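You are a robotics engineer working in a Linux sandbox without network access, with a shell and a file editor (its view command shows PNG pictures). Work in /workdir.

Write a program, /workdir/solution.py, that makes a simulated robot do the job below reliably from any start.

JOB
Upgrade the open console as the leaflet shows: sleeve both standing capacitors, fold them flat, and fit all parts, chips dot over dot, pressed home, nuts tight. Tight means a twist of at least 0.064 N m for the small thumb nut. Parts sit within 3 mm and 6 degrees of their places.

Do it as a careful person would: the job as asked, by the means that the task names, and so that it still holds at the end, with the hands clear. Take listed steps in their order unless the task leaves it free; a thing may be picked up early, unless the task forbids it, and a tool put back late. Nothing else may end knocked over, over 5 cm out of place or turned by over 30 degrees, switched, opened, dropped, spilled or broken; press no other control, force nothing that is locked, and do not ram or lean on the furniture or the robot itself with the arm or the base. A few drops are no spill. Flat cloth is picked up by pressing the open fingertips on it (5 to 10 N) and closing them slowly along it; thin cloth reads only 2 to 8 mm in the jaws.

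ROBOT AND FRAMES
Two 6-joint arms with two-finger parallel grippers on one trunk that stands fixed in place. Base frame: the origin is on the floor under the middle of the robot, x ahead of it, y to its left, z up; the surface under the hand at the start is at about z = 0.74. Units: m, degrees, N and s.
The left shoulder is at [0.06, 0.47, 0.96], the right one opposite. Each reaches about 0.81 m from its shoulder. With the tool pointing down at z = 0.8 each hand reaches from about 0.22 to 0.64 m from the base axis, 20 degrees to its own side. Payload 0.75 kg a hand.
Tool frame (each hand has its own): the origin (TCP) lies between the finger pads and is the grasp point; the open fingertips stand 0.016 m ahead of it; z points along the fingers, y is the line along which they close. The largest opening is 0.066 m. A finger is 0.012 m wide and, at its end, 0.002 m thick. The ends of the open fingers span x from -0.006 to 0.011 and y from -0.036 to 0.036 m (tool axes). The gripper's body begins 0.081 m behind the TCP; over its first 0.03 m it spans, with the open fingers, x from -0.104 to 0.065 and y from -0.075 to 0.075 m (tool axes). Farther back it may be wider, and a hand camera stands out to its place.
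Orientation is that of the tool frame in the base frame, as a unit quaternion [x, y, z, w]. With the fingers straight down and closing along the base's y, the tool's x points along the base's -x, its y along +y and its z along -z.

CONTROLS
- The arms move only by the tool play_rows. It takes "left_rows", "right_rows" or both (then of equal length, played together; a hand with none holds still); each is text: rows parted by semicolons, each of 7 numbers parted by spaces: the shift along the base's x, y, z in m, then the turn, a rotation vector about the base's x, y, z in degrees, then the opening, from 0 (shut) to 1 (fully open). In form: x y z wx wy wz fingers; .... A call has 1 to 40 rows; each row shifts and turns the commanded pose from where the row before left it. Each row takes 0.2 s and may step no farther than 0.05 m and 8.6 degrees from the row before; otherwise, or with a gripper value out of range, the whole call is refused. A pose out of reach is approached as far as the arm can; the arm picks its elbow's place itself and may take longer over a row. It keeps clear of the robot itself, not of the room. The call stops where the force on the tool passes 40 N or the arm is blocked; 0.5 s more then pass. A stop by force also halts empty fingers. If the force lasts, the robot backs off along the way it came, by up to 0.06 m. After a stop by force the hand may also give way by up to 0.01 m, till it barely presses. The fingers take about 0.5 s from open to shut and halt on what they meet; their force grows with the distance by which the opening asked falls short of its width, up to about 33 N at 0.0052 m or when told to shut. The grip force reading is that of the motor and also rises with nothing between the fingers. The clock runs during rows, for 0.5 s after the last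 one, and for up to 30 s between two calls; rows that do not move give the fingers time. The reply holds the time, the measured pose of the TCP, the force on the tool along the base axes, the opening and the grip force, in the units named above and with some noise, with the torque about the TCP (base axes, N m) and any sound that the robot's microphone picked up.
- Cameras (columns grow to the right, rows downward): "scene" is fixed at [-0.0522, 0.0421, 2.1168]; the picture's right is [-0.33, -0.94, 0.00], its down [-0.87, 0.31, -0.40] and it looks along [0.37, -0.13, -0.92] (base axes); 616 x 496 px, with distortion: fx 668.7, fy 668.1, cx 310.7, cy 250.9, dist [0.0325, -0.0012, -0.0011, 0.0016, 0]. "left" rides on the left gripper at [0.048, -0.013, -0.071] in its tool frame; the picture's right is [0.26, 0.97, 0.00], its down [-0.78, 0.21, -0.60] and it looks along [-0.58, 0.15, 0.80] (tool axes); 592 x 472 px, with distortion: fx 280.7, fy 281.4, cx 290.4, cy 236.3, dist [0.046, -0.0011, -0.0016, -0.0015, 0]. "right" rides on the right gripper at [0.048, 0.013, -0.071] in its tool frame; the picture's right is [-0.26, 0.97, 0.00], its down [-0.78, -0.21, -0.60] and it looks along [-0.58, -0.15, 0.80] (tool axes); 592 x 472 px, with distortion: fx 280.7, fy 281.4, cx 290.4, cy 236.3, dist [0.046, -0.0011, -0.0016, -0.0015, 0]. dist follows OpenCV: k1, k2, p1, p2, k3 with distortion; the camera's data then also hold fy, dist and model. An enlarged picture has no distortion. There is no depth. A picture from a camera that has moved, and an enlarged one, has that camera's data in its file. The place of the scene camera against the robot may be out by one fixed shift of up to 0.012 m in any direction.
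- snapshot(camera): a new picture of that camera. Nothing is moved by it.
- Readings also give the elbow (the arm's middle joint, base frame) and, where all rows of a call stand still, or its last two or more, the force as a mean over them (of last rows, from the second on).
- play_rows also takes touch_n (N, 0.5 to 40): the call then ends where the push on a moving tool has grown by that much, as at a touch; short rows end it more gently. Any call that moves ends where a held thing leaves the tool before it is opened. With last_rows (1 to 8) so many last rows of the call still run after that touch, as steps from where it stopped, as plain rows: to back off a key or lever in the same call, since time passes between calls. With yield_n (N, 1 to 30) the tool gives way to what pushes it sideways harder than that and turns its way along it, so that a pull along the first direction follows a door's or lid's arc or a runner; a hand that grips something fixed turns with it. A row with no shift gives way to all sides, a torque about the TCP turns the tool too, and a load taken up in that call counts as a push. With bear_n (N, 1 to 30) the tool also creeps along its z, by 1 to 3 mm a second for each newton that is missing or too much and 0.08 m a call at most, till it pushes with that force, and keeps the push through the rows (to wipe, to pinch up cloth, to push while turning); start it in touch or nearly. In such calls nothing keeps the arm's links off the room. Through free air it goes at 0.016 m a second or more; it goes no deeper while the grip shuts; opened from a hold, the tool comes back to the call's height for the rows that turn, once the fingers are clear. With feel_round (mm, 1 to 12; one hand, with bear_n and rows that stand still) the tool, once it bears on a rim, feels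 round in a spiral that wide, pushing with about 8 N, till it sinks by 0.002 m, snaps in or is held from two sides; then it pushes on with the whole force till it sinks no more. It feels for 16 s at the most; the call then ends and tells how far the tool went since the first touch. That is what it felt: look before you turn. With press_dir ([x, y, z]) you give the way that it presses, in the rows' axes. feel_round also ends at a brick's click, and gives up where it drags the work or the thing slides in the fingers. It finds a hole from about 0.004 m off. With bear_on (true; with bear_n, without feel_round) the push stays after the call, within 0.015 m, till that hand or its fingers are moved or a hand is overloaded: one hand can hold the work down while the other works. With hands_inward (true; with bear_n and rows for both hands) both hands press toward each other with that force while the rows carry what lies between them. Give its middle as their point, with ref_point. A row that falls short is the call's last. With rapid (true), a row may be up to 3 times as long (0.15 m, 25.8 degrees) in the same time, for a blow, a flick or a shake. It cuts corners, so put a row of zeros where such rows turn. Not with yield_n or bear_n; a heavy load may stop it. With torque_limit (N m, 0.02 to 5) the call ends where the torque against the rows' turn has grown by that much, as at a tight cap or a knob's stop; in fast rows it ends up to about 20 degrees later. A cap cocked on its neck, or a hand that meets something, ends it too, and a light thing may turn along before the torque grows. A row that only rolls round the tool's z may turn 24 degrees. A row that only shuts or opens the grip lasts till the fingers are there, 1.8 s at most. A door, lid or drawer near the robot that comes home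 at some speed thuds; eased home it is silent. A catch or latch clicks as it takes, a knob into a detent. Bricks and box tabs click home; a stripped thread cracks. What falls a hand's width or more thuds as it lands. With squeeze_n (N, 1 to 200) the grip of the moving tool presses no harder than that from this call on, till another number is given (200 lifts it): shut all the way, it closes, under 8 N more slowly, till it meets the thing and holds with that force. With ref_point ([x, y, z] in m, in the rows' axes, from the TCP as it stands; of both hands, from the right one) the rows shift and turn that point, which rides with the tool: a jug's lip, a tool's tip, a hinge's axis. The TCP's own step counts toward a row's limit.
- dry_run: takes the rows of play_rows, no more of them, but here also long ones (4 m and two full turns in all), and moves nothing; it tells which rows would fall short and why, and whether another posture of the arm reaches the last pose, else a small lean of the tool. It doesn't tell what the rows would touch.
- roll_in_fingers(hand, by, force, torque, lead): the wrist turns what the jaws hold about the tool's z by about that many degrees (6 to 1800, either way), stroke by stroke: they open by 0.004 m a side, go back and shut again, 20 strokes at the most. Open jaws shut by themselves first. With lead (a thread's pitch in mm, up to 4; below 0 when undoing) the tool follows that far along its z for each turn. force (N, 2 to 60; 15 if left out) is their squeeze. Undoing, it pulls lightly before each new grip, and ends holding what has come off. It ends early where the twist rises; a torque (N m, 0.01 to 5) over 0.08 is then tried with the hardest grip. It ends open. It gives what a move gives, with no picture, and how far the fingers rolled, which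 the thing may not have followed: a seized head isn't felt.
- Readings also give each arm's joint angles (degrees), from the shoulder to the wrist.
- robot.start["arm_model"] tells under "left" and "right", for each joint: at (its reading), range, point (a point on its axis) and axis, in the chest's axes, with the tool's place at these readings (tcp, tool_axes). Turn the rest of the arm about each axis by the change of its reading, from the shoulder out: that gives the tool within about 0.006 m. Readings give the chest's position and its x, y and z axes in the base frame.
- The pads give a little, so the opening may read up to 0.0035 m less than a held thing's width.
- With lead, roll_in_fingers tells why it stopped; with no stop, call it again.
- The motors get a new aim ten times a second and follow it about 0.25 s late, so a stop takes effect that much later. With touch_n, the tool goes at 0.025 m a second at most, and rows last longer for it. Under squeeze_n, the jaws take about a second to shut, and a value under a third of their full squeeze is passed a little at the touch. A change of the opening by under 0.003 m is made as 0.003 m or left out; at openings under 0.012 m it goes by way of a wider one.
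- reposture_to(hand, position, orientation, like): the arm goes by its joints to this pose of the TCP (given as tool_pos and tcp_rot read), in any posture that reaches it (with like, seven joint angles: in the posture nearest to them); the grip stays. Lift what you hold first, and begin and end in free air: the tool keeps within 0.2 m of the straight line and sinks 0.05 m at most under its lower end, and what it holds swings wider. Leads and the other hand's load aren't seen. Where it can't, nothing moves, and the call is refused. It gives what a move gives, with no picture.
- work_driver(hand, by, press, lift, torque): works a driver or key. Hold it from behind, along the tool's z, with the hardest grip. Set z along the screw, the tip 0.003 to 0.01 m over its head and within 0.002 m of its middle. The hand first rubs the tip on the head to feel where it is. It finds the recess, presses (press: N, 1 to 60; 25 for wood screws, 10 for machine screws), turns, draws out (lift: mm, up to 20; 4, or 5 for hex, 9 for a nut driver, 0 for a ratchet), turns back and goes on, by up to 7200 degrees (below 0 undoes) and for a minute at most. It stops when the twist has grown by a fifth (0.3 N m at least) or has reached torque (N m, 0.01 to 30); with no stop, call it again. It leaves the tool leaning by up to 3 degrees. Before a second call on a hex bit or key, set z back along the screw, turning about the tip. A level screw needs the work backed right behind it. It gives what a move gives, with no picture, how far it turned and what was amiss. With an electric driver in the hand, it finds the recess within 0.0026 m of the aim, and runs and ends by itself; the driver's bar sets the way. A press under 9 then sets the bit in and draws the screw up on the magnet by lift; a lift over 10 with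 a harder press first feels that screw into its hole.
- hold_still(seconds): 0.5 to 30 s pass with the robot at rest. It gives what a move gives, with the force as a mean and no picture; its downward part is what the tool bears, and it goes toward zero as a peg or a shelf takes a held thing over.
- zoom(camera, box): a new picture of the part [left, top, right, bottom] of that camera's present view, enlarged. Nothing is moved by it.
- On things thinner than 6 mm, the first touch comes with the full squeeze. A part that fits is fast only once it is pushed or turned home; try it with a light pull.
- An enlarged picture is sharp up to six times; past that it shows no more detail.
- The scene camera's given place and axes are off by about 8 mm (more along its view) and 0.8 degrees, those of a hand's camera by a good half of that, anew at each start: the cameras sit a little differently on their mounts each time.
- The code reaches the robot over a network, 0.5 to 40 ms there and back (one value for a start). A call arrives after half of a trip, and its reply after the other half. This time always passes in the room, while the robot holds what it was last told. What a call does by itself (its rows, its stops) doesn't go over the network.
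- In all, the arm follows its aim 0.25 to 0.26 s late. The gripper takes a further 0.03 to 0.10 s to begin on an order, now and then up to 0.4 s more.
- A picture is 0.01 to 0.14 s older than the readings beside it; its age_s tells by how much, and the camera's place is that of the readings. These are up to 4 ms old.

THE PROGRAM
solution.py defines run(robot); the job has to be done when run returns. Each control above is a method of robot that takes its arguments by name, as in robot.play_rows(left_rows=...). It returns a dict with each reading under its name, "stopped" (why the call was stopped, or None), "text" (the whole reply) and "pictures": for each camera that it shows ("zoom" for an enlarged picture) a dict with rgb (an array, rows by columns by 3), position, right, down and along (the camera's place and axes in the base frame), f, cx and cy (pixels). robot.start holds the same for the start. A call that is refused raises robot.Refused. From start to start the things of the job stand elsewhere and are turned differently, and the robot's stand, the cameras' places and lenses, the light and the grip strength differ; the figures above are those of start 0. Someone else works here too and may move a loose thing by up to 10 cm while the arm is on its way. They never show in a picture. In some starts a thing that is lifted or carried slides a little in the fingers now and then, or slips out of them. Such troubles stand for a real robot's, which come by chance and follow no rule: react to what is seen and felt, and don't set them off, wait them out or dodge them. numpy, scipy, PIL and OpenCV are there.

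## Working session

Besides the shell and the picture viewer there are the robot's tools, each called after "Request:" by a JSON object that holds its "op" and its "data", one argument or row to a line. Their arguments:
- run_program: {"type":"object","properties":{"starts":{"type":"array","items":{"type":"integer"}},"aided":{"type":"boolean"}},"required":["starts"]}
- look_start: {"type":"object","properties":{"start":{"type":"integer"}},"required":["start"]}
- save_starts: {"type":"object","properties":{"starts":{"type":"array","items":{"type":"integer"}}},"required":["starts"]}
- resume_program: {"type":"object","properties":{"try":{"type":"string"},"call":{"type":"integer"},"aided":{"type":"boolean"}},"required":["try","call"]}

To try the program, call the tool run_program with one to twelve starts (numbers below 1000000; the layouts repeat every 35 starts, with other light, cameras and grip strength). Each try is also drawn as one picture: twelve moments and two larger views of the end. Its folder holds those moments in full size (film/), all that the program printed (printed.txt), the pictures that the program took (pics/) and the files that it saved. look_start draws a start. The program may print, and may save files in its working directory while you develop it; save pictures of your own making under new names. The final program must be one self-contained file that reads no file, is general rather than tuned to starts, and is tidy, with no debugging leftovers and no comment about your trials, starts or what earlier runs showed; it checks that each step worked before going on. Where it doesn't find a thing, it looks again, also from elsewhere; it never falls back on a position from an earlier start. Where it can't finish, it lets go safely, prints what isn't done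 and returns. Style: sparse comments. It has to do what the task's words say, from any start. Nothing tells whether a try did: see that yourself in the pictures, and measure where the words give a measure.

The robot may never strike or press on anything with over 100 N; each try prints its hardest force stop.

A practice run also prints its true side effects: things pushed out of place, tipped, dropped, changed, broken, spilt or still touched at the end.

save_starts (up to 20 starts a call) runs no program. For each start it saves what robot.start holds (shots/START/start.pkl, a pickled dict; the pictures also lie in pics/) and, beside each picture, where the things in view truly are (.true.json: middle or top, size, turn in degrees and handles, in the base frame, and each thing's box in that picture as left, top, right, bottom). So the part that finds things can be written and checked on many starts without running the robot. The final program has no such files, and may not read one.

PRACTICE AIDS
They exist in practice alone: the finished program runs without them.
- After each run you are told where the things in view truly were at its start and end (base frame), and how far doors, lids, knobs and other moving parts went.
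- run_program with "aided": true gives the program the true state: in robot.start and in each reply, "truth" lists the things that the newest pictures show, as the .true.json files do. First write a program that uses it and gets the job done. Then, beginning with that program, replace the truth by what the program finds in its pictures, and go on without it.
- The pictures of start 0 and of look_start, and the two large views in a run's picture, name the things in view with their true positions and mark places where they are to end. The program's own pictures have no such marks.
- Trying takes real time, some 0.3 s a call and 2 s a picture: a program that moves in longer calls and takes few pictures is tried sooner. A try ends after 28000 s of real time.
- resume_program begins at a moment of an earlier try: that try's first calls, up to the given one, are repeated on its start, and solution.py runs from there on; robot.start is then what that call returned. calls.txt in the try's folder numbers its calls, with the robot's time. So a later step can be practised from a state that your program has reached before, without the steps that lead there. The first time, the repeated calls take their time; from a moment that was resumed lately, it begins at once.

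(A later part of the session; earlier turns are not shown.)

```bash
cd /workdir; cat src/d_arm.py src/c_hand.py
```

```text
from c_models import *


# ---------------------------------------------------------------- kinematics
# Joint vector: heading, shoulder, elbow, forearm roll, wrist pitch, hand roll.

def spin(axis, a):
    R = np.zeros(np.shape(a) + (3, 3))
    j, k = (axis + 1) % 3, (axis + 2) % 3
    R[..., axis, axis] = 1
    R[..., j, j] = R[..., k, k] = np.cos(a)
    R[..., k, j], R[..., j, k] = np.sin(a), -np.sin(a)
    return R


class Chain:
    """The arm as its motors read it."""

    def __init__(self, start, side):
        model = start['arm_model'][side]
        at = np.array(model['point']) * 1000
        self.shoulder = at[1] + np.array(start['chest position']) * 1000
        self.upper, self.fore = norm(at[3] - at[1]), norm(at[5] - at[3])
        self.hand = norm(np.array(model['tcp']) * 1000 - at[5])
        self.sign = np.sign(model['axis'][0][2])
        outward = rot(EZ, self.sign * model['at'][0] * DEG) @ EX
        self.lean = np.arctan2((at[3] - at[1]) @ outward, (at[3] - at[1])[2]) - model['at'][1] * DEG

    def frames(self, q):
        """Tool pose, and each joint's axis and a point on it."""
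        heading = spin(2, q[0])
        elbow = self.shoulder + heading @ spin(1, q[1] + self.lean)[:, 2] * self.upper
        fore = heading @ spin(1, q[1] + q[2])
        wrist = elbow + fore[:, 2] * self.fore
        rolled = fore @ spin(2, q[3])
        R = rolled @ spin(1, q[4]) @ spin(2, q[5])
        axes = np.array([EZ, heading[:, 1], heading[:, 1], fore[:, 2], rolled[:, 1], R[:, 2]])
        points = np.array([self.shoulder, self.shoulder, elbow, wrist, wrist, wrist])
        return pose(R, wrist + R[:, 2] * self.hand), axes, points

    def tool(self, q):
        return self.frames(q)[0]

    def jacobian(self, q):
        M, axes, points = self.frames(q)
        return np.r_[np.cross(axes, M[:3, 3] - points).T, axes.T]

    def joints(self, M):
        """Joint angles for one tool pose or many; NaN where it is too far."""
        w = M[..., :3, 3] - self.hand * M[..., :3, 2] - self.shoulder
        r, d = norm(w[..., :2]), norm(w)
        c = (self.upper ** 2 + d * d - self.fore ** 2) / (2 * self.upper * d)
        a = np.arctan2(r, w[..., 2]) - np.arccos(np.where(np.abs(c) < 1, c, np.nan))
        b = np.arctan2(r - self.upper * np.sin(a), w[..., 2] - self.upper * np.cos(a))
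        heading = np.arctan2(w[..., 1], w[..., 0])
        W = np.swapaxes(spin(2, heading) @ spin(1, b), -1, -2) @ M[..., :3, :3]
        return np.stack([heading, a - self.lean, b - a + self.lean, np.arctan2(W[..., 1, 2], W[..., 0, 2]),
                         np.arccos(np.clip(W[..., 2, 2], -1, 1)), np.arctan2(W[..., 2, 1], -W[..., 2, 0])], -1)

    def lead(self, q, slack):
        """The command that holds the joints at q, each at a share (-1 to 1) of its friction."""
        M, axes, points = self.frames(q)
        upper, fore, hand = np.diff([*points[1:4], M[:3, 3]], axis=0) @ [np.cos(q[0]), np.sin(q[0]), 0] / 300
        wrist = 0.28 * axes[3:5] @ np.cross(EZ, M[:3, 2])
        sag = np.array([0, -upper - 0.68 * fore - 0.36 * hand, -0.4 * fore - 0.1 * hand, *wrist, 0]) * DEG
        return q + sag + slack * (FRICTION + np.abs(sag) * [0, 0.46, 0.1, 0, 0, 0])

    def read(self, reply, side):
        """Joint angles that agree best with all the readings of a reply."""
        angles = np.array(reply[side + '_joint angles'])[[0, 1, 3, 4, 5, 6]] * DEG
        q = angles * [self.sign, 1, 1, self.sign, 1, self.sign]
        M, axes, points = self.frames(q)
        R = Rotation.from_quat(reply[side + '_tcp_rot']).as_matrix()
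        elbow = np.cross(axes, points[2] - points).T * (np.arange(6) < 2)
        J = np.r_[self.jacobian(q), elbow, np.eye(6)]
        miss = np.r_[np.array(reply[side + '_tool_pos']) * 1000 - M[:3, 3], rotvec(R @ M[:3, :3].T),
                     np.array(reply[side + '_elbow']) * 1000 - points[2], np.zeros(6)]
        w = 1 / np.repeat([0.08, 0.06 * DEG, 0.1, 0.05 * DEG], [3, 3, 3, 6])
        return q + np.linalg.lstsq(J * w[:, None], miss * w, rcond=None)[0]


LOWEST = np.array([-100, -60, 34, -115, 14, -165]) * DEG
HIGHEST = np.array([100, 66, 150, 115, 118, 165]) * DEG
FRICTION = np.array([0.1, 0.47, 0.27, 0.06, 0.1, 0.09]) * DEG
GIVE = np.array([0.4, 0.21, 0.18, 0.9, 0.9, 2.0]) * DEG / 1000
JAWS = 66.0


class Trouble(Exception):
    """A step that did not go as planned."""


class Hopeless(Trouble):
    """A step that is not worth another try."""


def retry(step, *args):
    for _ in range(2):
        with contextlib.suppress(Trouble):
            return step(*args)
    return step(*args)


class Arm:
    """One arm: moves it in spite of friction, and learns from pictures where it truly is."""

    def __init__(self, robot, side):
        self.robot, self.side = robot, side
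        self.chain = Chain(robot.start, side)
        self.offsets, self.base, self.sightings, self.heard = np.zeros(6), np.eye(4), [], []
        self.note(robot.start)
        self.mount = inv(self.chain.tool(self.q)) @ camera_pose(robot.start['pictures'][side])
        self.opening, self.load, self.slipped = JAWS, None, False
        self.lose_aim()

    def note(self, reply):
        self.reply, self.q = reply, self.chain.read(reply, self.side)
        self.gap = reply[self.side + '_finger_gap'] * 1000
        self.force, self.torque = np.array(reply[self.side + '_force']), np.array(reply[self.side + '_ft_torque'])
        self.heard += sounds(reply)

    def lose_aim(self):
        self.goal, self.trim, self.slack = self.q.copy(), np.zeros(6), np.zeros(6)
        self.aim, self.adrift = self.command(), True

    def tool_at(self, q):
        return self.base @ self.chain.tool(q + self.offsets)

    @property
    def tool(self):
        return self.tool_at(self.q)

    @property
    def tips(self):
        return apply(self.tool, TIP_MIDDLE)

    @property
    def lost_load(self):
        return self.load is not None and (self.slipped or self.gap < 2.5)

    def solve(self, M):
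        return self.chain.joints(inv(self.base) @ M) - self.offsets

    def reaches(self, q, spare=0.0):
        return np.all((q > LOWEST + spare) & (q < HIGHEST - spare), -1)

    def repose(self, q):
        """Goes to a pose in free air in a way that makes the commanded pose known."""
        M = self.chain.tool(self.chain.lead(q, 0))
        like = np.insert(q * [self.chain.sign, 1, 1, self.chain.sign, 1, self.chain.sign], 2, 0) / DEG
        try:
            self.note(self.robot.reposture_to(hand=self.side, position=list(M[:3, 3] / 1000), like=list(like),
                                              orientation=list(Rotation.from_matrix(M[:3, :3]).as_quat())))
        except self.robot.Refused:
            return
        self.lose_aim()
        if not self.reply['stopped']:
            self.aim, self.adrift = M, False

    def send(self, aims, pace=1.0, rest=0, **options):
        """Plays rows through the commanded poses; pace is the share of the longest allowed row."""
        rows = []
        for M in aims:
            move, turn = M[:3, 3] - self.aim[:3, 3], rotvec(M[:3, :3] @ self.aim[:3, :3].T) / DEG
            n = int(max(norm(move) / 49, norm(turn) / 8.5) / pace) + 1
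            rows += [np.r_[move / 1000, turn] / n] * n
            self.aim = M
        rows += [np.zeros(6)] * rest
        for first in range(0, len(rows), 40):
            text = ';'.join(' '.join(f'{v:.6f}' for v in (*row, np.clip(self.opening / JAWS, 0, 1))) for row in rows[first:first + 40])
            self.note(self.robot.play_rows(**{self.side + '_rows': text}, **options))
            if self.reply['stopped'] or 'out of reach' in self.reply['text']:
                self.lose_aim()
                self.slipped |= 'left the tool' in self.reply['text']
                raise Trouble(self.reply['stopped'] or 'out of reach')

    def through(self, qs, pace=1.0, rest=1, learn=1.0):
        """Moves through joint poses, leading each joint by its friction; learn is the weight on a miss in height."""
        aims, far = [], np.max(np.abs(qs[-1] - self.goal)) > 6 * DEG
        self.trim *= np.clip(1.2 - np.max(np.abs(qs[-1] - self.goal)) / (20 * DEG), 0, 1)
        for q in qs:
            way = np.clip((q - self.goal) / (0.12 * DEG), -1, 1)
            self.slack = self.slack + np.abs(way) * (np.sign(way) - self.slack)
            self.goal = q
            aims.append(self.command())
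        self.send(aims, pace, rest)
        if learn is not None:
            self.correct(0.8 if far else 0.55, learn)

    def tip_jacobian(self):
        J = self.chain.jacobian(self.q)
        J[:3] += np.cross(J[3:].T, TIP * self.chain.tool(self.q)[:3, 2]).T
        return J

    def correct(self, gain, height=1.0, rest=1.0):
        """Trims the command against what the fingertips miss of their goal, mostly with the wrist."""
        J = self.tip_jacobian()
        miss = np.clip(J @ (self.goal - self.q), -5, 5) * [rest, rest, height, rest, rest, rest]
        ready = (np.array([0.12, 0.3, 0.1, 0.5, 0.5, 0.5]) * DEG) ** 2
        tolerance = np.diag(np.array([0.25, 0.25, 1.2, 0.4 * DEG, 0.4 * DEG, 0.3 * DEG]) ** 2)
        self.trim = np.clip(self.trim + gain * ready * (J.T @ np.linalg.solve(J * ready @ J.T + tolerance, miss)),
                            -2 * DEG, 2 * DEG)

    def command(self, extra=0.0):
        return self.chain.tool(self.chain.lead(self.goal, self.slack) + self.trim + extra)

    def sway(self, radius):
        """Circles the fingertips twice, by the joints that have little friction."""
        turns = np.linspace(0, 4 * np.pi, 21)[1:]
        offsets = np.array([np.cos(turns), np.sin(turns)]) * radius * np.sin(turns / 4)
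        J, ready = self.tip_jacobian()[:2], np.array([0.15, 0, 0, 1, 1, 0])
        self.send([self.command(step) for step in ready * (np.linalg.solve(J * ready @ J.T, offsets).T @ J)], rest=1)

    def relax(self):
        """Takes off any push without moving."""
        self.goal, self.slack = self.q.copy(), np.zeros(6)
        self.send([self.command()], rest=1)

    def line(self, M, step=12.0, **how):
        """Moves the tool along a straight line."""
        here = self.tool_at(self.goal)
        far, turn = apart(here, M)
        n = int(max(far / step, turn / (6 * DEG))) + 1
        qs = self.solve(np.array([blend(here, M, (k + 1) / n) for k in range(n)]))
        if not np.all(self.reaches(qs, -3.5 * DEG)):
            raise Trouble('out of reach')
        self.through(qs, **how)

    def rise(self, height):
        goal = shift(0, 0, height) @ self.tool
        if self.reaches(self.solve(goal), -3 * DEG):
            self.line(goal, learn=None)
        else:
            self.through([self.q + np.array([0, -1, 0, 0, 1, 0]) * height / 480], learn=None)

    def roll(self, q, to, pace=2.7, rest=1, **options):
        """Holds the arm at q and rolls the hand, which shakes the friction off the other joints."""
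        turn = to - self.goal[5]
        n = int(abs(turn) / (8.5 * pace * DEG)) + 1
        self.goal, self.slack = np.r_[q[:5], self.goal[5]], np.zeros(6)
        aims = [self.command() @ pose(rot(EZ, turn * k / n)) for k in range(n + 1)]
        self.goal[5] = to
        self.send(aims, pace + 0.01, rest, **options)

    def twist(self, anew=False):
        """The torque with which the hand turns clockwise about the fingers."""
        if anew:
            self.send([], rest=4)
        spy.log('twist', self.q[5] / DEG, -self.torque @ self.chain.tool(self.q)[:3, 2], (self.goal - self.q)[5] / DEG, self.gap)  #dev
        return -self.torque @ self.chain.tool(self.q)[:3, 2]

    def grip(self, opening, squeeze=None, rest=2):
        self.opening = float(np.clip(opening, 0, JAWS))
        self.send([], rest=rest, **({'squeeze_n': squeeze} if squeeze else {}))

    def push(self, force, **options):
        """Pushes down with the fingertips at their goal."""
        M, axes, points = self.chain.frames(self.goal)
        levers = np.cross(axes, apply(M, TIP_MIDDLE) - points) @ self.base[:3, :3].T
        torques = -force * levers[:, 2]
        self.slack = np.where(np.abs(torques) > 300, np.sign(torques), self.slack)
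        self.send([self.command(GIVE * torques)], 0.25, 3, **options)

    def look(self, box=(0, 0, 592, 472), settle=True):
        if settle:
            self.note(self.robot.hold_still(seconds=0.5))
        reply = self.robot.zoom(camera=self.side, box=[int(round(v)) for v in box])
        self.heard += sounds(reply)
        view = View(reply['pictures']['zoom'], self.tool @ self.mount)
        block_fingers(view, self.mount, self.gap)
        spy.keep(view, self)  #dev
        return view

    def look_at(self, point, size, settle=True):
        """An enlarged picture that is about size wide at the point."""
        lens = self.robot.start['pictures'][self.side]
        height, width = lens['rgb'].shape[:2]
        c = apply(inv(self.tool @ self.mount), point)
        u = c[:2] / max(c[2], 1) * lens['f'] + [lens['cx'], lens['cy']]
        share = np.clip(size * lens['f'] / max(c[2], 1) / height, 1 / 6, 1)
        extent = share * np.array([width, height])
        corner = np.clip(u - extent / 2, 0, [width, height] - extent)
        return self.look(np.r_[corner, corner + extent], settle)

    def find_mount(self):
        """Measures where the camera sits on the hand from the outline of the fingers."""
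        shots = []
        for opening in (22, JAWS):
            self.grip(opening)
            view = self.look(settle=False)
            view.blocked[:] = 0
            view.camera = self.mount
            shots.append((FingerOutline(self.gap), view))
        steps = np.stack(np.meshgrid(*[np.arange(-24, 24.1, 1.5)] * 3), -1).reshape(-1, 3)
        score = -0.001 * norm(steps)
        for outline, view in shots:
            matcher = Matcher(view, 5)
            P, along, out, tone = (v[::3] for v in outline.edges(None)[:4])
            n = project_edges(view, inv(self.mount), P, along, out)[2]
            for point, way in zip(P, n):
                score += matcher.support(view.project(point + steps), way, -1) / len(P)
        best = None
        for k in np.argsort(-score)[[0, 5, 20]]:
            M = shift(steps[k])
            for reach in (12, 6):
                prior, scores = stiffness(6, 0.5), []
                for outline, view in shots:
                    fit = fit_edges(outline, view, M, reach, prior, M if scores else shift(steps[k]))
                    M, prior = fit.pose, prior + fit.info
                    scores.append(fit.score)
            if best is None or sum(scores) > best[0]:
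                best = sum(scores), M
        spy.log('mount', best[0], (inv(best[1]) @ self.mount)[:3, 3])  #dev
        if best[0] > 1.2:
            self.mount = inv(best[1]) @ self.mount
        return best[0] > 1.2

    def learn(self, tool, info):
        """Takes in a true tool pose, with its information in the tool's axes, for the present readings."""
        self.sightings.append((self.q, tool, info))
        prior = np.r_[np.array([1.2, 0.7, 0.9, 3, 2, 3]) * DEG, 60, 60, 1.5, np.array([0.15, 0.15, 10]) * DEG] ** -2
        about = shift(450, 0, 750)
        x = np.r_[self.offsets, untwist(inv(about) @ self.base @ about)]
        for _ in range(4):
            A, b = np.diag(prior), -prior * x
            for q, true, weight in self.sightings:
                M = self.tool_at(q)
                back = np.kron(np.eye(2), M[:3, :3].T)
                moved = np.eye(6)
                moved[:3, 3:] = np.cross(np.eye(3), M[:3, 3] - about[:3, 3]).T
                turned = np.kron(np.eye(2), self.base[:3, :3]) @ self.chain.jacobian(q + self.offsets)
                J, miss = back @ np.c_[turned, moved], untwist(inv(M) @ true)
                weight = weight / (1 + (miss @ weight @ miss / 40 if len(self.sightings) > 3 else 0))
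                A, b = A + J.T @ weight @ J, b + J.T @ weight @ miss
            x = x + np.linalg.solve(A, b)
            self.offsets, self.base = x[:6], about @ twist(x[6:]) @ inv(about)


def sounds(reply):
    return re.findall(r'\w+', ' '.join(re.findall(r'^heard: (.*)', reply['text'], re.M)))


def camera_pose(picture):
    u, _, v = np.linalg.svd(np.array([picture['right'], picture['down'], picture['along']]).T)
    return pose(u @ v, np.array(picture['position']) * 1000)


def carried(info, X):
    """The information on a pose M, restated for the pose M X."""
    A = np.kron(np.eye(2), X[:3, :3])
    A[:3, 3:] = np.cross(X[:3, 3], X[:3, :3].T).T
    return A.T @ info @ A
from b_shape import *


# ---------------------------------------------------------------- the fingers as their own camera sees them
# Points of the finger on the tool's +y side, with y counted from half the opening.

TIP = 16.0
BLADE = np.array([[8.3, 0, 16], [-1.5, 0, 15.8], [8.3, 1.8, 16], [-1.5, 1.8, 15.8], [18.3, 23.8, -34], [18.3, 5, -34],
                  [-30.1, 7.9, -63], [-30.1, 30, -63]])
KNUCKLE = np.array([[18, 4.5, -34], [18, 24, -34], [23.5, 5.5, -40], [23.5, 30, -40], [28.5, 6.5, -48],
                    [28.5, 36, -48], [30.5, 7, -56], [30.5, 40, -56], [28.5, 8, -71], [28.5, 40, -71],
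                    [-30.1, 7.9, -63], [-30.1, 40, -63]])


def both_fingers(points, gap):
    return [(points + [0, gap / 2, 0]) * [1, side, 1] for side in (-1, 1)]


class FingerOutline:
    def __init__(self, gap):
        lines = ((BLADE[1], np.array([-16.7, 4.16, -26]), -EX, 50), (BLADE[0], BLADE[1], EZ, 10),
                 (BLADE[2], BLADE[4], unit(EX + EY + EZ), 50))
        rows = np.concatenate([np.c_[a + np.linspace(0.05, 0.9, n)[:, None] * (b - a),
                                     np.tile(np.r_[unit(b - a), out], (n, 1))] for a, b, out, n in lines])
        rows[:, 1] += gap / 2
        self.rows = np.r_[rows, rows * np.tile([1, -1, 1], 3)]

    def edges(self, eye, keep=None):
        rows = self.rows if keep is None else self.rows[keep(self.rows[:, :3])]
        ones = np.ones(len(rows))
        return rows[:, :3], rows[:, 3:6], rows[:, 6:], -ones, ones, 30 * ones, np.arange(len(rows))


def block_fingers(view, mount, gap):
    for points in both_fingers(BLADE, gap) + both_fingers(KNUCKLE, gap):
        c = apply(inv(mount), points)
        c[:, 2] = np.maximum(c[:, 2], 4)
        cv2.fillConvexPoly(view.blocked, cv2.convexHull(view.pixel(c).astype(np.int32)), 1)
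    view.blocked = cv2.dilate(view.blocked, np.ones((3, 3), np.uint8), iterations=int(2 + view.f / 350))
```

```bash
cd /workdir; wc -l src/*.py; ls runs | tail -15; cat build.py
```

```text
    79 src/a_base.py
   364 src/b_shape.py
    39 src/c_hand.py
   232 src/c_models.py
   352 src/d_arm.py
   161 src/e_room.py
   197 src/f_bench.py
   367 src/g_paint.py
   246 src/g_sight.py
   158 src/h_plan.py
   236 src/i_hands.py
   446 src/j_job.py
  2877 total
014_start4
014_start7
014_start9
015_start1
015_start10
015_start15
015_start16
015_start18
015_start20
015_start21
015_start22
015_start23
015_start24
015_start3
016_start15
"""python3 build.py dev|final"""
import sys,glob,re,shutil,time,os
mode=sys.argv[1];out=[]
for f in sorted(glob.glob('/workdir/src/?_*.py')):
    t=open(f).read()
    t=re.sub(r'^from [a-z]_\w+ import \*\n+','',t,flags=re.M)
    if mode=='final': t=''.join(l for l in t.splitlines(True) if not l.rstrip().endswith('#dev'))
    else: t=t.replace('import spy  #dev',"import sys; sys.path[:0] = ['/workdir/dev', '/workdir/src']; import spy")
    out.append(t.strip('\n'))
head=open('/workdir/src/head.txt').read()
open('/workdir/solution.py','w').write(head+'\n\n\n'.join(out)+'\n')
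os.makedirs('/workdir/old/builds',exist_ok=True);shutil.copy('/workdir/solution.py',time.strftime(f'/workdir/old/builds/%d_%H%M_{mode}.py'))
```

```bash
cd /workdir; cat src/g_paint.py
```

```text
from f_bench import *


# ---------------------------------------------------------------- telling the parts from the bench

# Colours are red over green, blue over green and brightness, all as logarithms.
PAINTS = {
    'black': [((-0.07, 0.1), (-0.1, 0.09), (0, 4.72)), ((-0.4, 0.15), (-0.2, 0.3), (0, 4.1))],
    'hole': [((-0.1, 0.4), (-0.9, 0.1), (0, 4.8))],
    'white': [((-0.1, 0.1), (-0.1, 0.14), (5.25, 9))], 'grey': [((-0.06, 0.07), (-0.08, 0.08), (4.85, 9))],
    'gold': [((0.02, 0.45), (-2, -0.33), (3.6, 9)), ((-0.05, 0.2), (-0.4, -0.12), (5.45, 9))],
    'orange': [((0.25, 0.9), (-1.2, -0.15), (4.6, 9))], 'purple': [((0.05, 0.7), (0.2, 1.1), (4.2, 9))],
    'green': [((-2, -0.25), (-0.45, -0.04), (4.2, 9))], 'yellow': [((-0.03, 0.3), (-2, -0.3), (4.8, 9))],
    'red': [((0.6, 2), (-0.3, 0.2), (4.2, 9))], 'print': [((-0.07, 0.1), (-0.1, 0.09), (0, 9))], 'any': [],
    'dot': [((-0.1, 0.15), (-0.2, 0.14), (5.15, 9))]}
# For each ground: its colour, how much darker a shadow makes it, and how well it tells the light.
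GROUNDS = {'blue': ((-0.29, 0.19, 5.15), 0.55, 1), 'beige': ((0.05, -0.14, 5.3), 0.3, 0.5), 'slate': ((0, 0.02, 4.62), 0.1, 0.1),
           'pink': ((0.33, 0.1, 5.3), 0.5, 0.02), 'rim': ((0, 0.02, 4.5), 2, 0.001), 'green': ((-0.95, -0.26, 4.7), 0.5, 0.03)}
STAT = []  #dev
EDGE_BONUS, PIN_BONUS = 4, 1.2
OUTLINE, MOTLEY = len(PAINTS) + 1, len(GROUNDS) + 1


def paint_map(shape, view, M):
    """The paints that the view shows of a shape, numbered from one, and the pixel where that map starts."""
    eye, u = apply(inv(M), view.camera[:3, 3]), view.project(apply(M, corners(shape.lo, shape.hi)))
    size = np.array(view.blocked.shape[::-1])
    corner = np.clip(u.min(0), 0, size - 1).astype(int)
    canvas = np.zeros((np.clip(u.max(0) + 2, corner + 1, size).astype(int) - corner)[::-1], np.uint8)
    pieces = [p for p in shape.pieces if p.paint and (not p.flat or (eye - p.middle)[p.axis] * p.facing > 0)]
    for p in sorted(pieces, key=lambda p: 1 if p.flat else -norm(p.middle - eye)):
        view.fill(canvas, M, p.points, list(PAINTS).index(p.paint) + 1, corner)
    return canvas, corner


@functools.cache
def stencils(kind, lie, grain):
    """For each heading, where the main paints and the outline of a lying part are, seen from above."""
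    size = 2 * int(kind.radius / grain) + 3
    above = View({'rgb': np.zeros((size, size, 3)), 'f': 1e4 / grain, 'cx': size // 2, 'cy': size // 2},
                 pose(rot(EX, np.pi), 1e4 * EZ))
    out = []
    for turn in np.arange(0, 360 if kind is JACK else 180, 180 if kind.round and abs(kind.lies[lie][2, 2]) > 0.9 else 12) * DEG:
        canvas = np.zeros((size, size), np.uint8)
        seen, (x, y) = paint_map(kind.sketch, above, pose(rot(EZ, turn)) @ kind.lies[lie])
        canvas[y:y + len(seen), x:x + seen.shape[1]] = seen
        masks = {k: np.float32(canvas == k) for k in range(1, OUTLINE) if np.sum(canvas == k) > 0.025 * np.count_nonzero(canvas)}
        if 1 in masks:
            masks[OUTLINE] = np.float32(canvas > 0) - cv2.erode(np.float32(canvas > 0), cv2.getStructuringElement(cv2.MORPH_CROSS, (3, 3)))
        out.append((turn, masks))
    return out


def settle(kind, M, terrain, lean=True):
    """Poses in which a part may come to rest near M: as it is, on what lies under its middle, or leaning."""
    poses = []
    for _ in range(2):
        middle = apply(M, kind.hull[0].middle)
        d = apply(M, kind.skin) - middle
        ground = np.minimum(terrain.height(middle + d * (1 - 1.5 / np.maximum(norm(d[:, :2]), 1.5))[:, None]), FLOOR + 45)
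        if not poses:
            poses = [shift(0, 0, np.median(ground) - middle[2] - d[:, 2].min()) @ M]
            if np.ptp(ground) == 0 or not lean:
                return poses
        z, a, b = linprog([1, 0, 0], -np.c_[np.ones(len(d)), d[:, :2]], d[:, 2] - ground,
                          bounds=[(None, None), (-0.26, 0.26), (-0.26, 0.26)]).x
        M = shift(*middle[:2], z) @ pose(rot([b, -a, 0])) @ shift(-middle) @ M
    far, turn = apart(M, poses[0])
    return poses + [M] * bool(far > 1.5 or turn > 4 * DEG)


def odds(kind, M):
    """Less than one for a way of lying that is rare for the kind."""
    if kind in (SLEEVE, JACK, NUT) or M[2, 2] > 0.7:
        return 1.0
    return 1.0 if kind in (*CHIPS, SPACER) and M[2, 2] < -0.7 else 0.6


def about_middle(kind, M, mm, degrees):
    """A prior on a part's pose from doubts along the world's axes, about its middle."""
    return carried(stiffness(mm, degrees), inv(shift(apply(M, kind.middle))) @ M)


class Sight:
    """A picture, and how much more each pixel looks like each paint than like the bare bench."""

    def __init__(self, bench, view, point, thorough=True):
        self.view, self.rim_ways = view, bench.tray[:3, :2]
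        self.scale = view.f / max(apply(inv(view.camera), point)[2], 50)
        self.small = small = view.shrunk(min(2.2 / self.scale, 0.7))
        self.grain = view.f / small.f / self.scale
        ground = np.zeros(small.blocked.shape, np.uint8)
        tray, mat = (fit_edges(shape, view, M, 4 * self.scale, stiffness((3, 3, 0.1), (0.02, 0.02, 0.1)), finest=1.5).pose
                     for shape, M in ((TRAY, bench.tray), (MAT_EDGE, bench.mat)))
        layers = [(p, mat, p.paint) for p in (TABLE_TOP, MAT, *MAT_LINES)]
        layers += [(p, tray, p.paint) for p in (TRAY_FLOOR, TRAY_LABEL, *TRAY.pieces)]
        motley, board = 'motley' if thorough else None, CONSOLE.pieces[2:]
        low = [p for p in board if p.hi[2] < 25 and (p.flat or p.paint)]
        layers += [(p, bench.console, name) for p, name in zip(CONSOLE.pieces, (None, 'green'))]
        layers += [(p, bench.console, motley) for p in low if p.paint != 'gold'] + [(p, bench.console, None) for p in board if p not in low]
        layers += [(CAPACITOR, bench.console @ bench.capacitor(k), None) for k in (0, 1)]
        layers += [(p, part.pose, motley if part.kind is CARD else None) for part in bench.fitted for p in part.kind.hull]
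        for p, M, name in layers:
            small.fill(ground, M, p.points, [None, *GROUNDS, 'motley'].index(name))
        small.fill(ground, np.eye(4), np.r_[bench.behind_leaflet(0, 5), bench.behind_leaflet(260, 5)], 0)
        ground[small.blocked > 0] = 0
        self.plain = np.float32((ground > 0) & (ground != MOTLEY))
        red, green, blue = cv2.split(small.rgb.astype(np.float32) + 15)
        colour = np.log([red / green, blue / green, (red + green + blue) / 3])
        strange, dim, light, weight = np.ones(ground.shape, np.float32), np.zeros(ground.shape, np.float32), 0 * colour, 1e-9
        near = np.ones((2 * int(1.7 / self.grain) + 1,) * 2, np.uint8)
        for k, (nominal, shade, trust) in enumerate(GROUNDS.values()):
            here = ground == k + 1
            if np.count_nonzero(here) < 30:
                continue
            pixels = colour[:, here][:, ::5]
            pixels = pixels[:, norm(pixels[:2].T - nominal[:2]) < 0.2 + 0.3 * abs(nominal[0])]
            usual = (np.median(pixels, 1) if pixels.shape[1] > 5 else np.float32(nominal))[:, None, None]
            a, b, c = off = colour - usual
            plain = here & (a * a + b * b < 0.03) & (np.abs(c) < 0.25 + shade)
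            plain &= np.abs(c - self._closed(c, plain) + 0.05) < 0.1 + 0.15 * shade
            share = self._spread(plain) + 0.01
            local = np.array([self._spread(v * plain) for v in off]) / share
            a, b, c = off - local
            dim += here * (1 if k == 2 else np.clip((4.95 - usual[2] - local[2]) / 0.5, 0, 0.8) * (k < 2))
            far = (a * a + b * b) / (0.1 + 0.25 * abs(nominal[0])) ** 2 + np.maximum(np.maximum(c - 0.08, -c - shade), 0) ** 2 / 0.02
            np.minimum(strange, 1 - np.exp(-far), out=strange, where=cv2.dilate(np.uint8(here), near) > 0)
            light += trust * share * (local + (usual - np.float32(nominal)[:, None, None]))
            weight += trust * share
        colour -= light / weight
        np.minimum(strange, 0.8, out=strange, where=ground == MOTLEY)
        self.open = cv2.erode(np.uint8(ground > 0), near[:3, :3], borderValue=0).astype(np.float32)
        self.evidence = np.zeros((OUTLINE + 1,) + ground.shape, np.float32)
        clear = self.open * (ground != MOTLEY) * (cv2.morphologyEx(ground, cv2.MORPH_GRADIENT, np.pad(near, 1, 'edge')) == 0)
        self.matchers = Matcher(small, 1, 0), Matcher(small, 3, 0)
        self.rewards = np.array([clear * (6 + 3 * dim), 7 * clear]), np.array([clear * (3 + 0.5 * dim), 1.4 * clear])
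        self.evidence[OUTLINE] = clear * dim * (self.matchers[0].maps[1].max(0) / 64 - 1)
        self.gains = np.zeros_like(self.evidence)
        for k, looks in enumerate(PAINTS.values()):
            far = [sum(np.square((c - c.clip(*within)) / soft) for c, within, soft in zip(colour, look, (0.09, 0.09, 0.2)))
                   for look in looks]
            like = np.exp(-np.min(far, 0, initial=20)) if looks else 0.8 - 0.3 * strange
            self.evidence[k + 1] = (strange * (1.25 * like - 0.25) + (1 - strange) * (0.88 * like - 1)) * self.open
            self.gains[k + 1] = self.evidence[k + 1] * (1 - 0.4 * dim) - self.open * (0.25 - 0.2 * dim)
        self.gains[1 + list(PAINTS).index('dot')] *= 4

    def _closed(self, image, valid):
        """The image with dark patches of a part's size filled in."""
        window = np.ones((int(10 / self.grain) | 1,) * 2, np.uint8)
        small = cv2.morphologyEx(np.where(valid, cv2.blur(image, (3, 3)), -9)[::4, ::4], cv2.MORPH_OPEN, window[:3, :3])
        small = cv2.dilate(small, window)
        return cv2.resize(cv2.erode(np.where(small > -9, small, 9), window), image.shape[::-1], interpolation=cv2.INTER_NEAREST)

    def _spread(self, image):
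        small = cv2.resize(np.float32(image), None, fx=1 / 8, fy=1 / 8, interpolation=cv2.INTER_AREA)
        return cv2.resize(cv2.GaussianBlur(small, (0, 0), 2 / self.grain), image.shape[::-1])

    def weigh(self, kind, M, reach=0):
        """How much of the picture a part explains, in square millimetres, at the best place within reach of M."""
        view, (h, w), middle = self.small, self.open.shape, apply(M, kind.middle)
        seen, corner = paint_map(kind.sketch, view, M)
        local = inv(view.camera) @ M
        P, along, out, tone, weight, _, _ = kind.sketch.edges(inv(local)[:3, 3])
        _, u, n = project_edges(view, local, P, along, out)
        ticks = np.unique(np.round(np.linspace(-reach, reach, min(2 * reach + 1, 9)) / self.grain)).astype(np.int32)

        def at(x, y):
            x, y = np.clip(np.int32(x) + ticks[:, None], 0, w - 1), np.clip(np.int32(y) + ticks[:, None], 0, h - 1)
            return (x + w * y[:, None]).reshape(len(ticks) ** 2, -1)

        rows, columns = np.nonzero(seen)
        skip = 1 + len(rows) // 500 * (reach > 0)
        rows, columns = rows[::skip], columns[::skip]
        cells, area = at(columns + corner[0], rows + corner[1]), skip * (apply(inv(view.camera), middle)[2] / view.f) ** 2
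        worth = area * self.gains.take(cells + h * w * np.int32(seen[rows, columns])).sum(1)
        inner = sample(np.pad(seen, 1), (u + n * 2 / self.grain - corner + 1)[None])[0] > 0
        marks = at(*np.round(u).T)
        matcher = self.matchers[reach > 3]
        y, x = (v // int(matcher.stride) for v in np.divmod(marks, w))
        support = matcher.maps[tone + 1, matcher.way(n), y, x] / 255
        reward, toll = (v.take(marks + h * w * np.int32(inner)) for v in self.rewards)
        worth += (support * reward - toll) @ weight * kind.sketch.step
        k = np.argmax(worth)
        step = ticks[[k % len(ticks), k // len(ticks)]]
        worth = min(worth[k], worth[k] * odds(kind, M))
        return Part(kind, shift(view.on_level(view.project(middle) + step, middle[2]) - middle) @ M, worth,
                    area * self.open.take(cells[k]).sum() + 20)

    def judge(self, kind, fit):
        """Weighs an exact fit, also by its edges and by its dot or hole."""
        part = self.weigh(kind, fit.pose)
        mark = mark_shows(self.view, kind, fit.pose)
        part.worth = (part.worth + EDGE_BONUS * odds(kind, fit.pose) * max(fit.score - 0.5, 0) * fit.seen) * (0.6 if mark is False else 1)
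        part.dotted = bool(mark)
        part.score = fit.score  #dev
        if kind in CHIPS and abs(fit.pose[2, 1]) > 0.7:
            pins = pins_seen(self.view, kind, fit.pose)
            part.worth = part.worth + PIN_BONUS * part.area * (pins - 0.5) if pins > 0.3 else 0.0
            return part
        size = kind.shape.hi - kind.shape.lo
        length = fit.pose[:3, np.argmax(size)]
        if not mark and np.abs(length @ self.rim_ways).max() > 0.985:
            # The shadow of the tray's rim goes on beyond the ends, but a part does not.
            part.worth -= max(0, *[self.weigh(kind, shift(side * size.max() * length) @ fit.pose, 1).worth for side in (-1, 1)])
        return part

    def polish(self, kind, M, tilt=3):
        return self.judge(kind, fit_edges(kind.shape, self.view, M, 2 * self.scale, about_middle(kind, M, (3, 3, 1), (tilt, tilt, 6))))

    def trace(self, part, terrain):
        """Weighed fits of a part that is expected near a known pose."""
        kind, fits = part.kind, []
        for M in (part.pose, *settle(kind, part.pose, terrain)):
            M = track(kind.shape, self.view, M, 9, about_middle(kind, M, (3, 3, 1.5), (4, 4, 6)), range(-16, 17, 8), grain=0.5).pose
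            fits += [self.polish(kind, N) for N in (M, settle(kind, M, terrain)[-1])]
        return [max(fits, key=lambda f: f.worth)]

    def guesses(self, kind, point, radius):
        """Rough poses of parts that may lie within the radius of a point."""
        grain = max(1.2, kind.radius / 14)
        n, margin = int(radius / grain), int(kind.radius / grain) + 1
        steps = np.arange(-n - margin, n + margin + 1) * grain
        grid = np.stack(np.meshgrid(point[0] + steps, point[1] - steps, [point[2] + 6]), -1)[:, :, 0]
        u, inner = self.small.project(grid), grid[margin:-margin, margin:-margin]
        maps = functools.cache(lambda k: sample(cv2.blur(self.evidence[k], (3, 3)), u) * np.float32(self.small.free(u, 0)))
        for lie, rest in enumerate(kind.lies):
            turns, masks = zip(*stencils(kind, lie, grain))
            area = sum(mask.sum() for k, mask in masks[0].items() if k != OUTLINE)
            if sum(np.sum(maps(k) > 0.3) for k in masks[0]) < 0.12 * area:
                continue
            sums = np.array([sum(cv2.matchTemplate(maps(k), mask, cv2.TM_CCORR) for k, mask in m.items() if maps(k).any())
                             for m in masks])
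            best = sums.max(0)
            for _ in range(5):
                i, j = np.unravel_index(np.argmax(best), best.shape)
                if best[i, j] < 0.08 * area:
                    break
                yield Part(kind, pose(rot(EZ, turns[np.argmax(sums[:, i, j])]), inner[i, j]) @ rest, best[i, j] * grain ** 2)
                cv2.circle(best, (int(j), int(i)), int(max(0.8 * kind.radius, 9) / grain), 0, -1)

    def combs(self, point, radius):
        """Middles and headings of rows of pins, which are all that a chip on its side shows."""
        steps = np.arange(-radius - 14, radius + 14, 0.6)
        grid = np.stack(np.meshgrid(point[0] + steps, point[1] + steps, [point[2] + 12]), -1)[:, :, 0]
        u, image = self.small.project(grid), lightness(self.view, grid, 0.2 * self.scale)
        waves = np.fft.fft2((image - cv2.GaussianBlur(image, (0, 0), 2)) * sample(self.plain, u) * self.small.free(u, 0))
        frequency = np.stack(np.meshgrid(*[np.float32(np.fft.fftfreq(len(steps), 0.6))] * 2))
        turns, strength = np.arange(18) * 10 * DEG, []
        for turn in turns:
            along, across = np.tensordot(np.float32(rot(EZ, -turn)[:2, :2]), frequency, 1)
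            strength.append(np.abs(np.fft.ifft2(waves * np.exp(-970 * (along - 1 / PITCH) ** 2 - 33 * across ** 2))))
        best = np.max(strength, 0)
        for _ in range(4):
            i, j = np.unravel_index(np.argmax(best), best.shape)
            if best[i, j] > 0.025:
                yield grid[i, j], turns[np.argmax([s[i, j] for s in strength])]
                cv2.circle(best, (int(j), int(i)), 46, 0, -1)

    def chips_on_side(self, kinds, place, heading, terrain):
        for kind, turn in itertools.product(kinds, (heading, heading + np.pi)):
            M = settle(kind, pose(rot(EZ, turn), place) @ kind.lies[1], terrain, False)[0]
            row = apply(M, [0, 7.7, 4.5])
            M = shift(self.view.on_level(self.view.project(place), row[2]) - row) @ M
            starts = [max((self.weigh(kind, turned(kind, M, a), 7) for a in (-5, 0, 5)), key=lambda f: f.worth).pose,
                      track(kind.shape, self.view, M, 7, about_middle(kind, M, (3, 3, 1), (3, 3, 6)), (-5, 0, 5), grain=0.5).pose]
            yield max((self.polish(kind, M) for M in starts), key=lambda f: f.worth)

    def nut_at(self, middle, terrain):
        """The best of all the ways that a nut may lie at a place, since its outline hardly tells them apart."""
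        matcher = Matcher(self.view, 0.4 * self.scale)
        starts = [matcher.match(NUT.shape, settle(NUT, pose(rot(EZ, turn * DEG), middle) @ lie, terrain, False)[0], 4)
                  for lie in NUT.lies for turn in range(0, 360, 360 if abs(lie[2, 2]) > 0.9 else 10)]
        fits = [fit_edges(NUT.shape, self.view, M, self.scale, about_middle(NUT, M, (3, 3, 1), (3, 3, 6)))
                for _, M in sorted(starts, key=lambda start: -start[0])[:12]]
        return max((self.judge(NUT, fit) for fit in fits), key=lambda f: f.worth)

    def parts(self, kinds, point, radius, terrain, expected=None):
        """Weighed fits of parts within the radius of a point."""
        fits, eye = [], self.view.camera[:3, 3]
        for guess in strongest([g for kind in kinds for g in self.guesses(kind, point, radius)], 0.1, 36):
            kind = guess.kind
            for turn in (0, 180)[:2 if len(kind.likes) == 1 and kind is not JACK else 1]:
                M = settle(kind, turned(kind, guess.pose, turn), terrain, False)[0]
                middle, top = apply(M, kind.middle), apply(M, kind.outer)[:, 2].max()
                above = 0.5 * (middle[2] + top) - point[2] - 6
                fits.append(self.weigh(kind, shift((eye - middle) * [1, 1, 0] * above / (eye[2] - middle[2])) @ M, 7))
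        better = []
        for fit in strongest([f for f in fits if f.likeness > -0.2], 0.0, 8):
            kind = fit.kind
            fit = max([self.weigh(kind, turned(kind, fit.pose, turn), 3) for turn in (-7, 0, 7)], key=lambda f: f.worth)
            if fit.likeness > -0.1:
                better += [self.weigh(kind, M, 2) for M in settle(kind, fit.pose, terrain)]
        fits = [self.polish(fit.kind, fit.pose) for fit in strongest([f for f in better if f.likeness > 0.02], 0.0, 5)]
        fits += self.trace(expected, terrain) if expected else []
        if radius < 30:
            fits += [self.nut_at(f.middle, terrain) for f in share_out(fits, [NUT]) if f.likeness > 0.2]
        chips = [kind for kind in kinds if kind in CHIPS]
        for place, heading in self.combs(point, radius) if chips else ():
            if not any(f.likeness > 0.7 and norm((apply(f.pose, f.kind.skin) - place)[:, :2]).min() < 6 for f in fits):
                fits += self.chips_on_side(chips, place, heading, terrain)
        return [f for f in fits if f.likeness > 0.1 and f.worth > 30 and in_view(self.view, f) > 0.5]


def in_view(view, part):
    return view.free(view.project(apply(part.pose, part.kind.skin))).mean()


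def mark_shows(view, kind, M):
    """Whether a chip's dot, or the bore of a standing nut or spacer, is where M has it; None where the view can't tell."""
    eye = apply(inv(M), view.camera[:3, 3])
    marks = [p for p in kind.shape.pieces if p.paint in ('dot', 'hole') and angle(eye, p.facing * EZ) < (62 if p.tone > 0 else 45) * DEG]
    if not marks or kind not in (*CHIPS, NUT, SPACER):
        return None
    ring = spin(2, np.arange(12) * 30 * DEG) @ EX
    u = view.project(apply(M, marks[0].middle + np.array([(0.8 if kind in CHIPS else 1.4) * ring, 3.4 * ring])))
    if not view.free(u[0]).all():
        return None
    inside, outside = sample(view.soft(0.7), u)[..., 2 if kind in CHIPS else 0] + 10
    STAT.append((kind.name, np.sort(inside)[2] / np.median(outside), np.sort(outside)[2] / np.median(outside), np.sort(inside)[2] / np.sort(outside)[1]))  #dev
    return bool(np.sort(inside)[2] > 1.2 * np.median(outside) if kind in CHIPS else np.sort(inside)[2] < 0.85 * np.sort(outside)[1])


def lightness(view, points, blur=0.7):
    return np.log(sample(view.soft(blur), view.project(points)).sum(2) + 45)


def pins_seen(view, kind, M):
    """How well the upper row of pins of a chip on its side shows where M has it, and no farther; 1 at best."""
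    count = round((kind.outer[:, 0].max() - 0.8) * 2 / PITCH) + 4
    x = (np.arange(8 * count) + 0.5 - 4 * count) * PITCH / 8
    strips = np.stack(np.meshgrid(x, 7.7 * np.sign(M[2, 1]), [1.5, 2.5, 3.5, 5, 5.8, 8.7, 9.5, 10.5]), -1)[0]
    waves = (lightness(view, apply(M, strips)) * np.exp(2j * np.pi * x / PITCH)[:, None]).reshape(count, 8, -1).mean(1)
    tips, row, behind = (np.abs(waves[2:-2, k].mean()) for k in (slice(3), slice(5), slice(5, 8)))
    if row < 0.02 or behind > tips:
        return 0.0
    shown = np.clip(1.5 * np.real(waves[:, :5].mean(1) / waves[2:-2, :5].mean()), 0, 1)
    return shown[2:-2].mean() - 0.2 * (shown[:2].sum() + shown[-2:].sum())


def turned(kind, M, degrees):
    middle = apply(M, kind.hull[0].middle)
    return shift(middle) @ pose(rot(EZ, degrees * DEG)) @ shift(-middle) @ M


def strongest(fits, share, most):
    """Leaves out the fits that have many better ones, or a far better one, in their place."""
    worth, radius = np.array([f.worth for f in fits]), np.array([f.kind.radius for f in fits])
    middles = np.array([f.middle[:2] for f in fits])
    rivals = [worth[(norm(middles - at) < 0.5 * radius) & (worth > f.worth)] for f, at in zip(fits, middles)]
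    return [f for f, better in zip(fits, rivals) if len(better) < most and f.worth > share * better.max(initial=0) - 300 * (share == 0)]


def overlap(a, b):
    """The share of the smaller of two lying parts that the other covers, seen from above."""
    A, B = (cv2.convexHull(apply(p.pose, p.kind.outer)[:, :2].astype(np.float32)) for p in (a, b))
    return cv2.intersectConvexConvex(A, B)[0] / min(cv2.contourArea(A), cv2.contourArea(B))


def share_out(fits, wanted):
    """The fits that best make up the wanted kinds, with no two in one place."""
    places = []
    for fit in sorted(fits, key=lambda f: -f.worth):
        place = next((p for p in places if overlap(p[0], fit) > 0.35), None)
        places.append([fit]) if place is None else place.append(fit)
    table = [[next((f for f in place if f.kind is kind), None) for kind in wanted] for place in places]
    worth = np.array([[f.worth if f else 0 for f in row] for row in table]).reshape(len(places), len(wanted))
    return [table[i][j] for i, j in zip(*linear_sum_assignment(-worth)) if table[i][j]]
```

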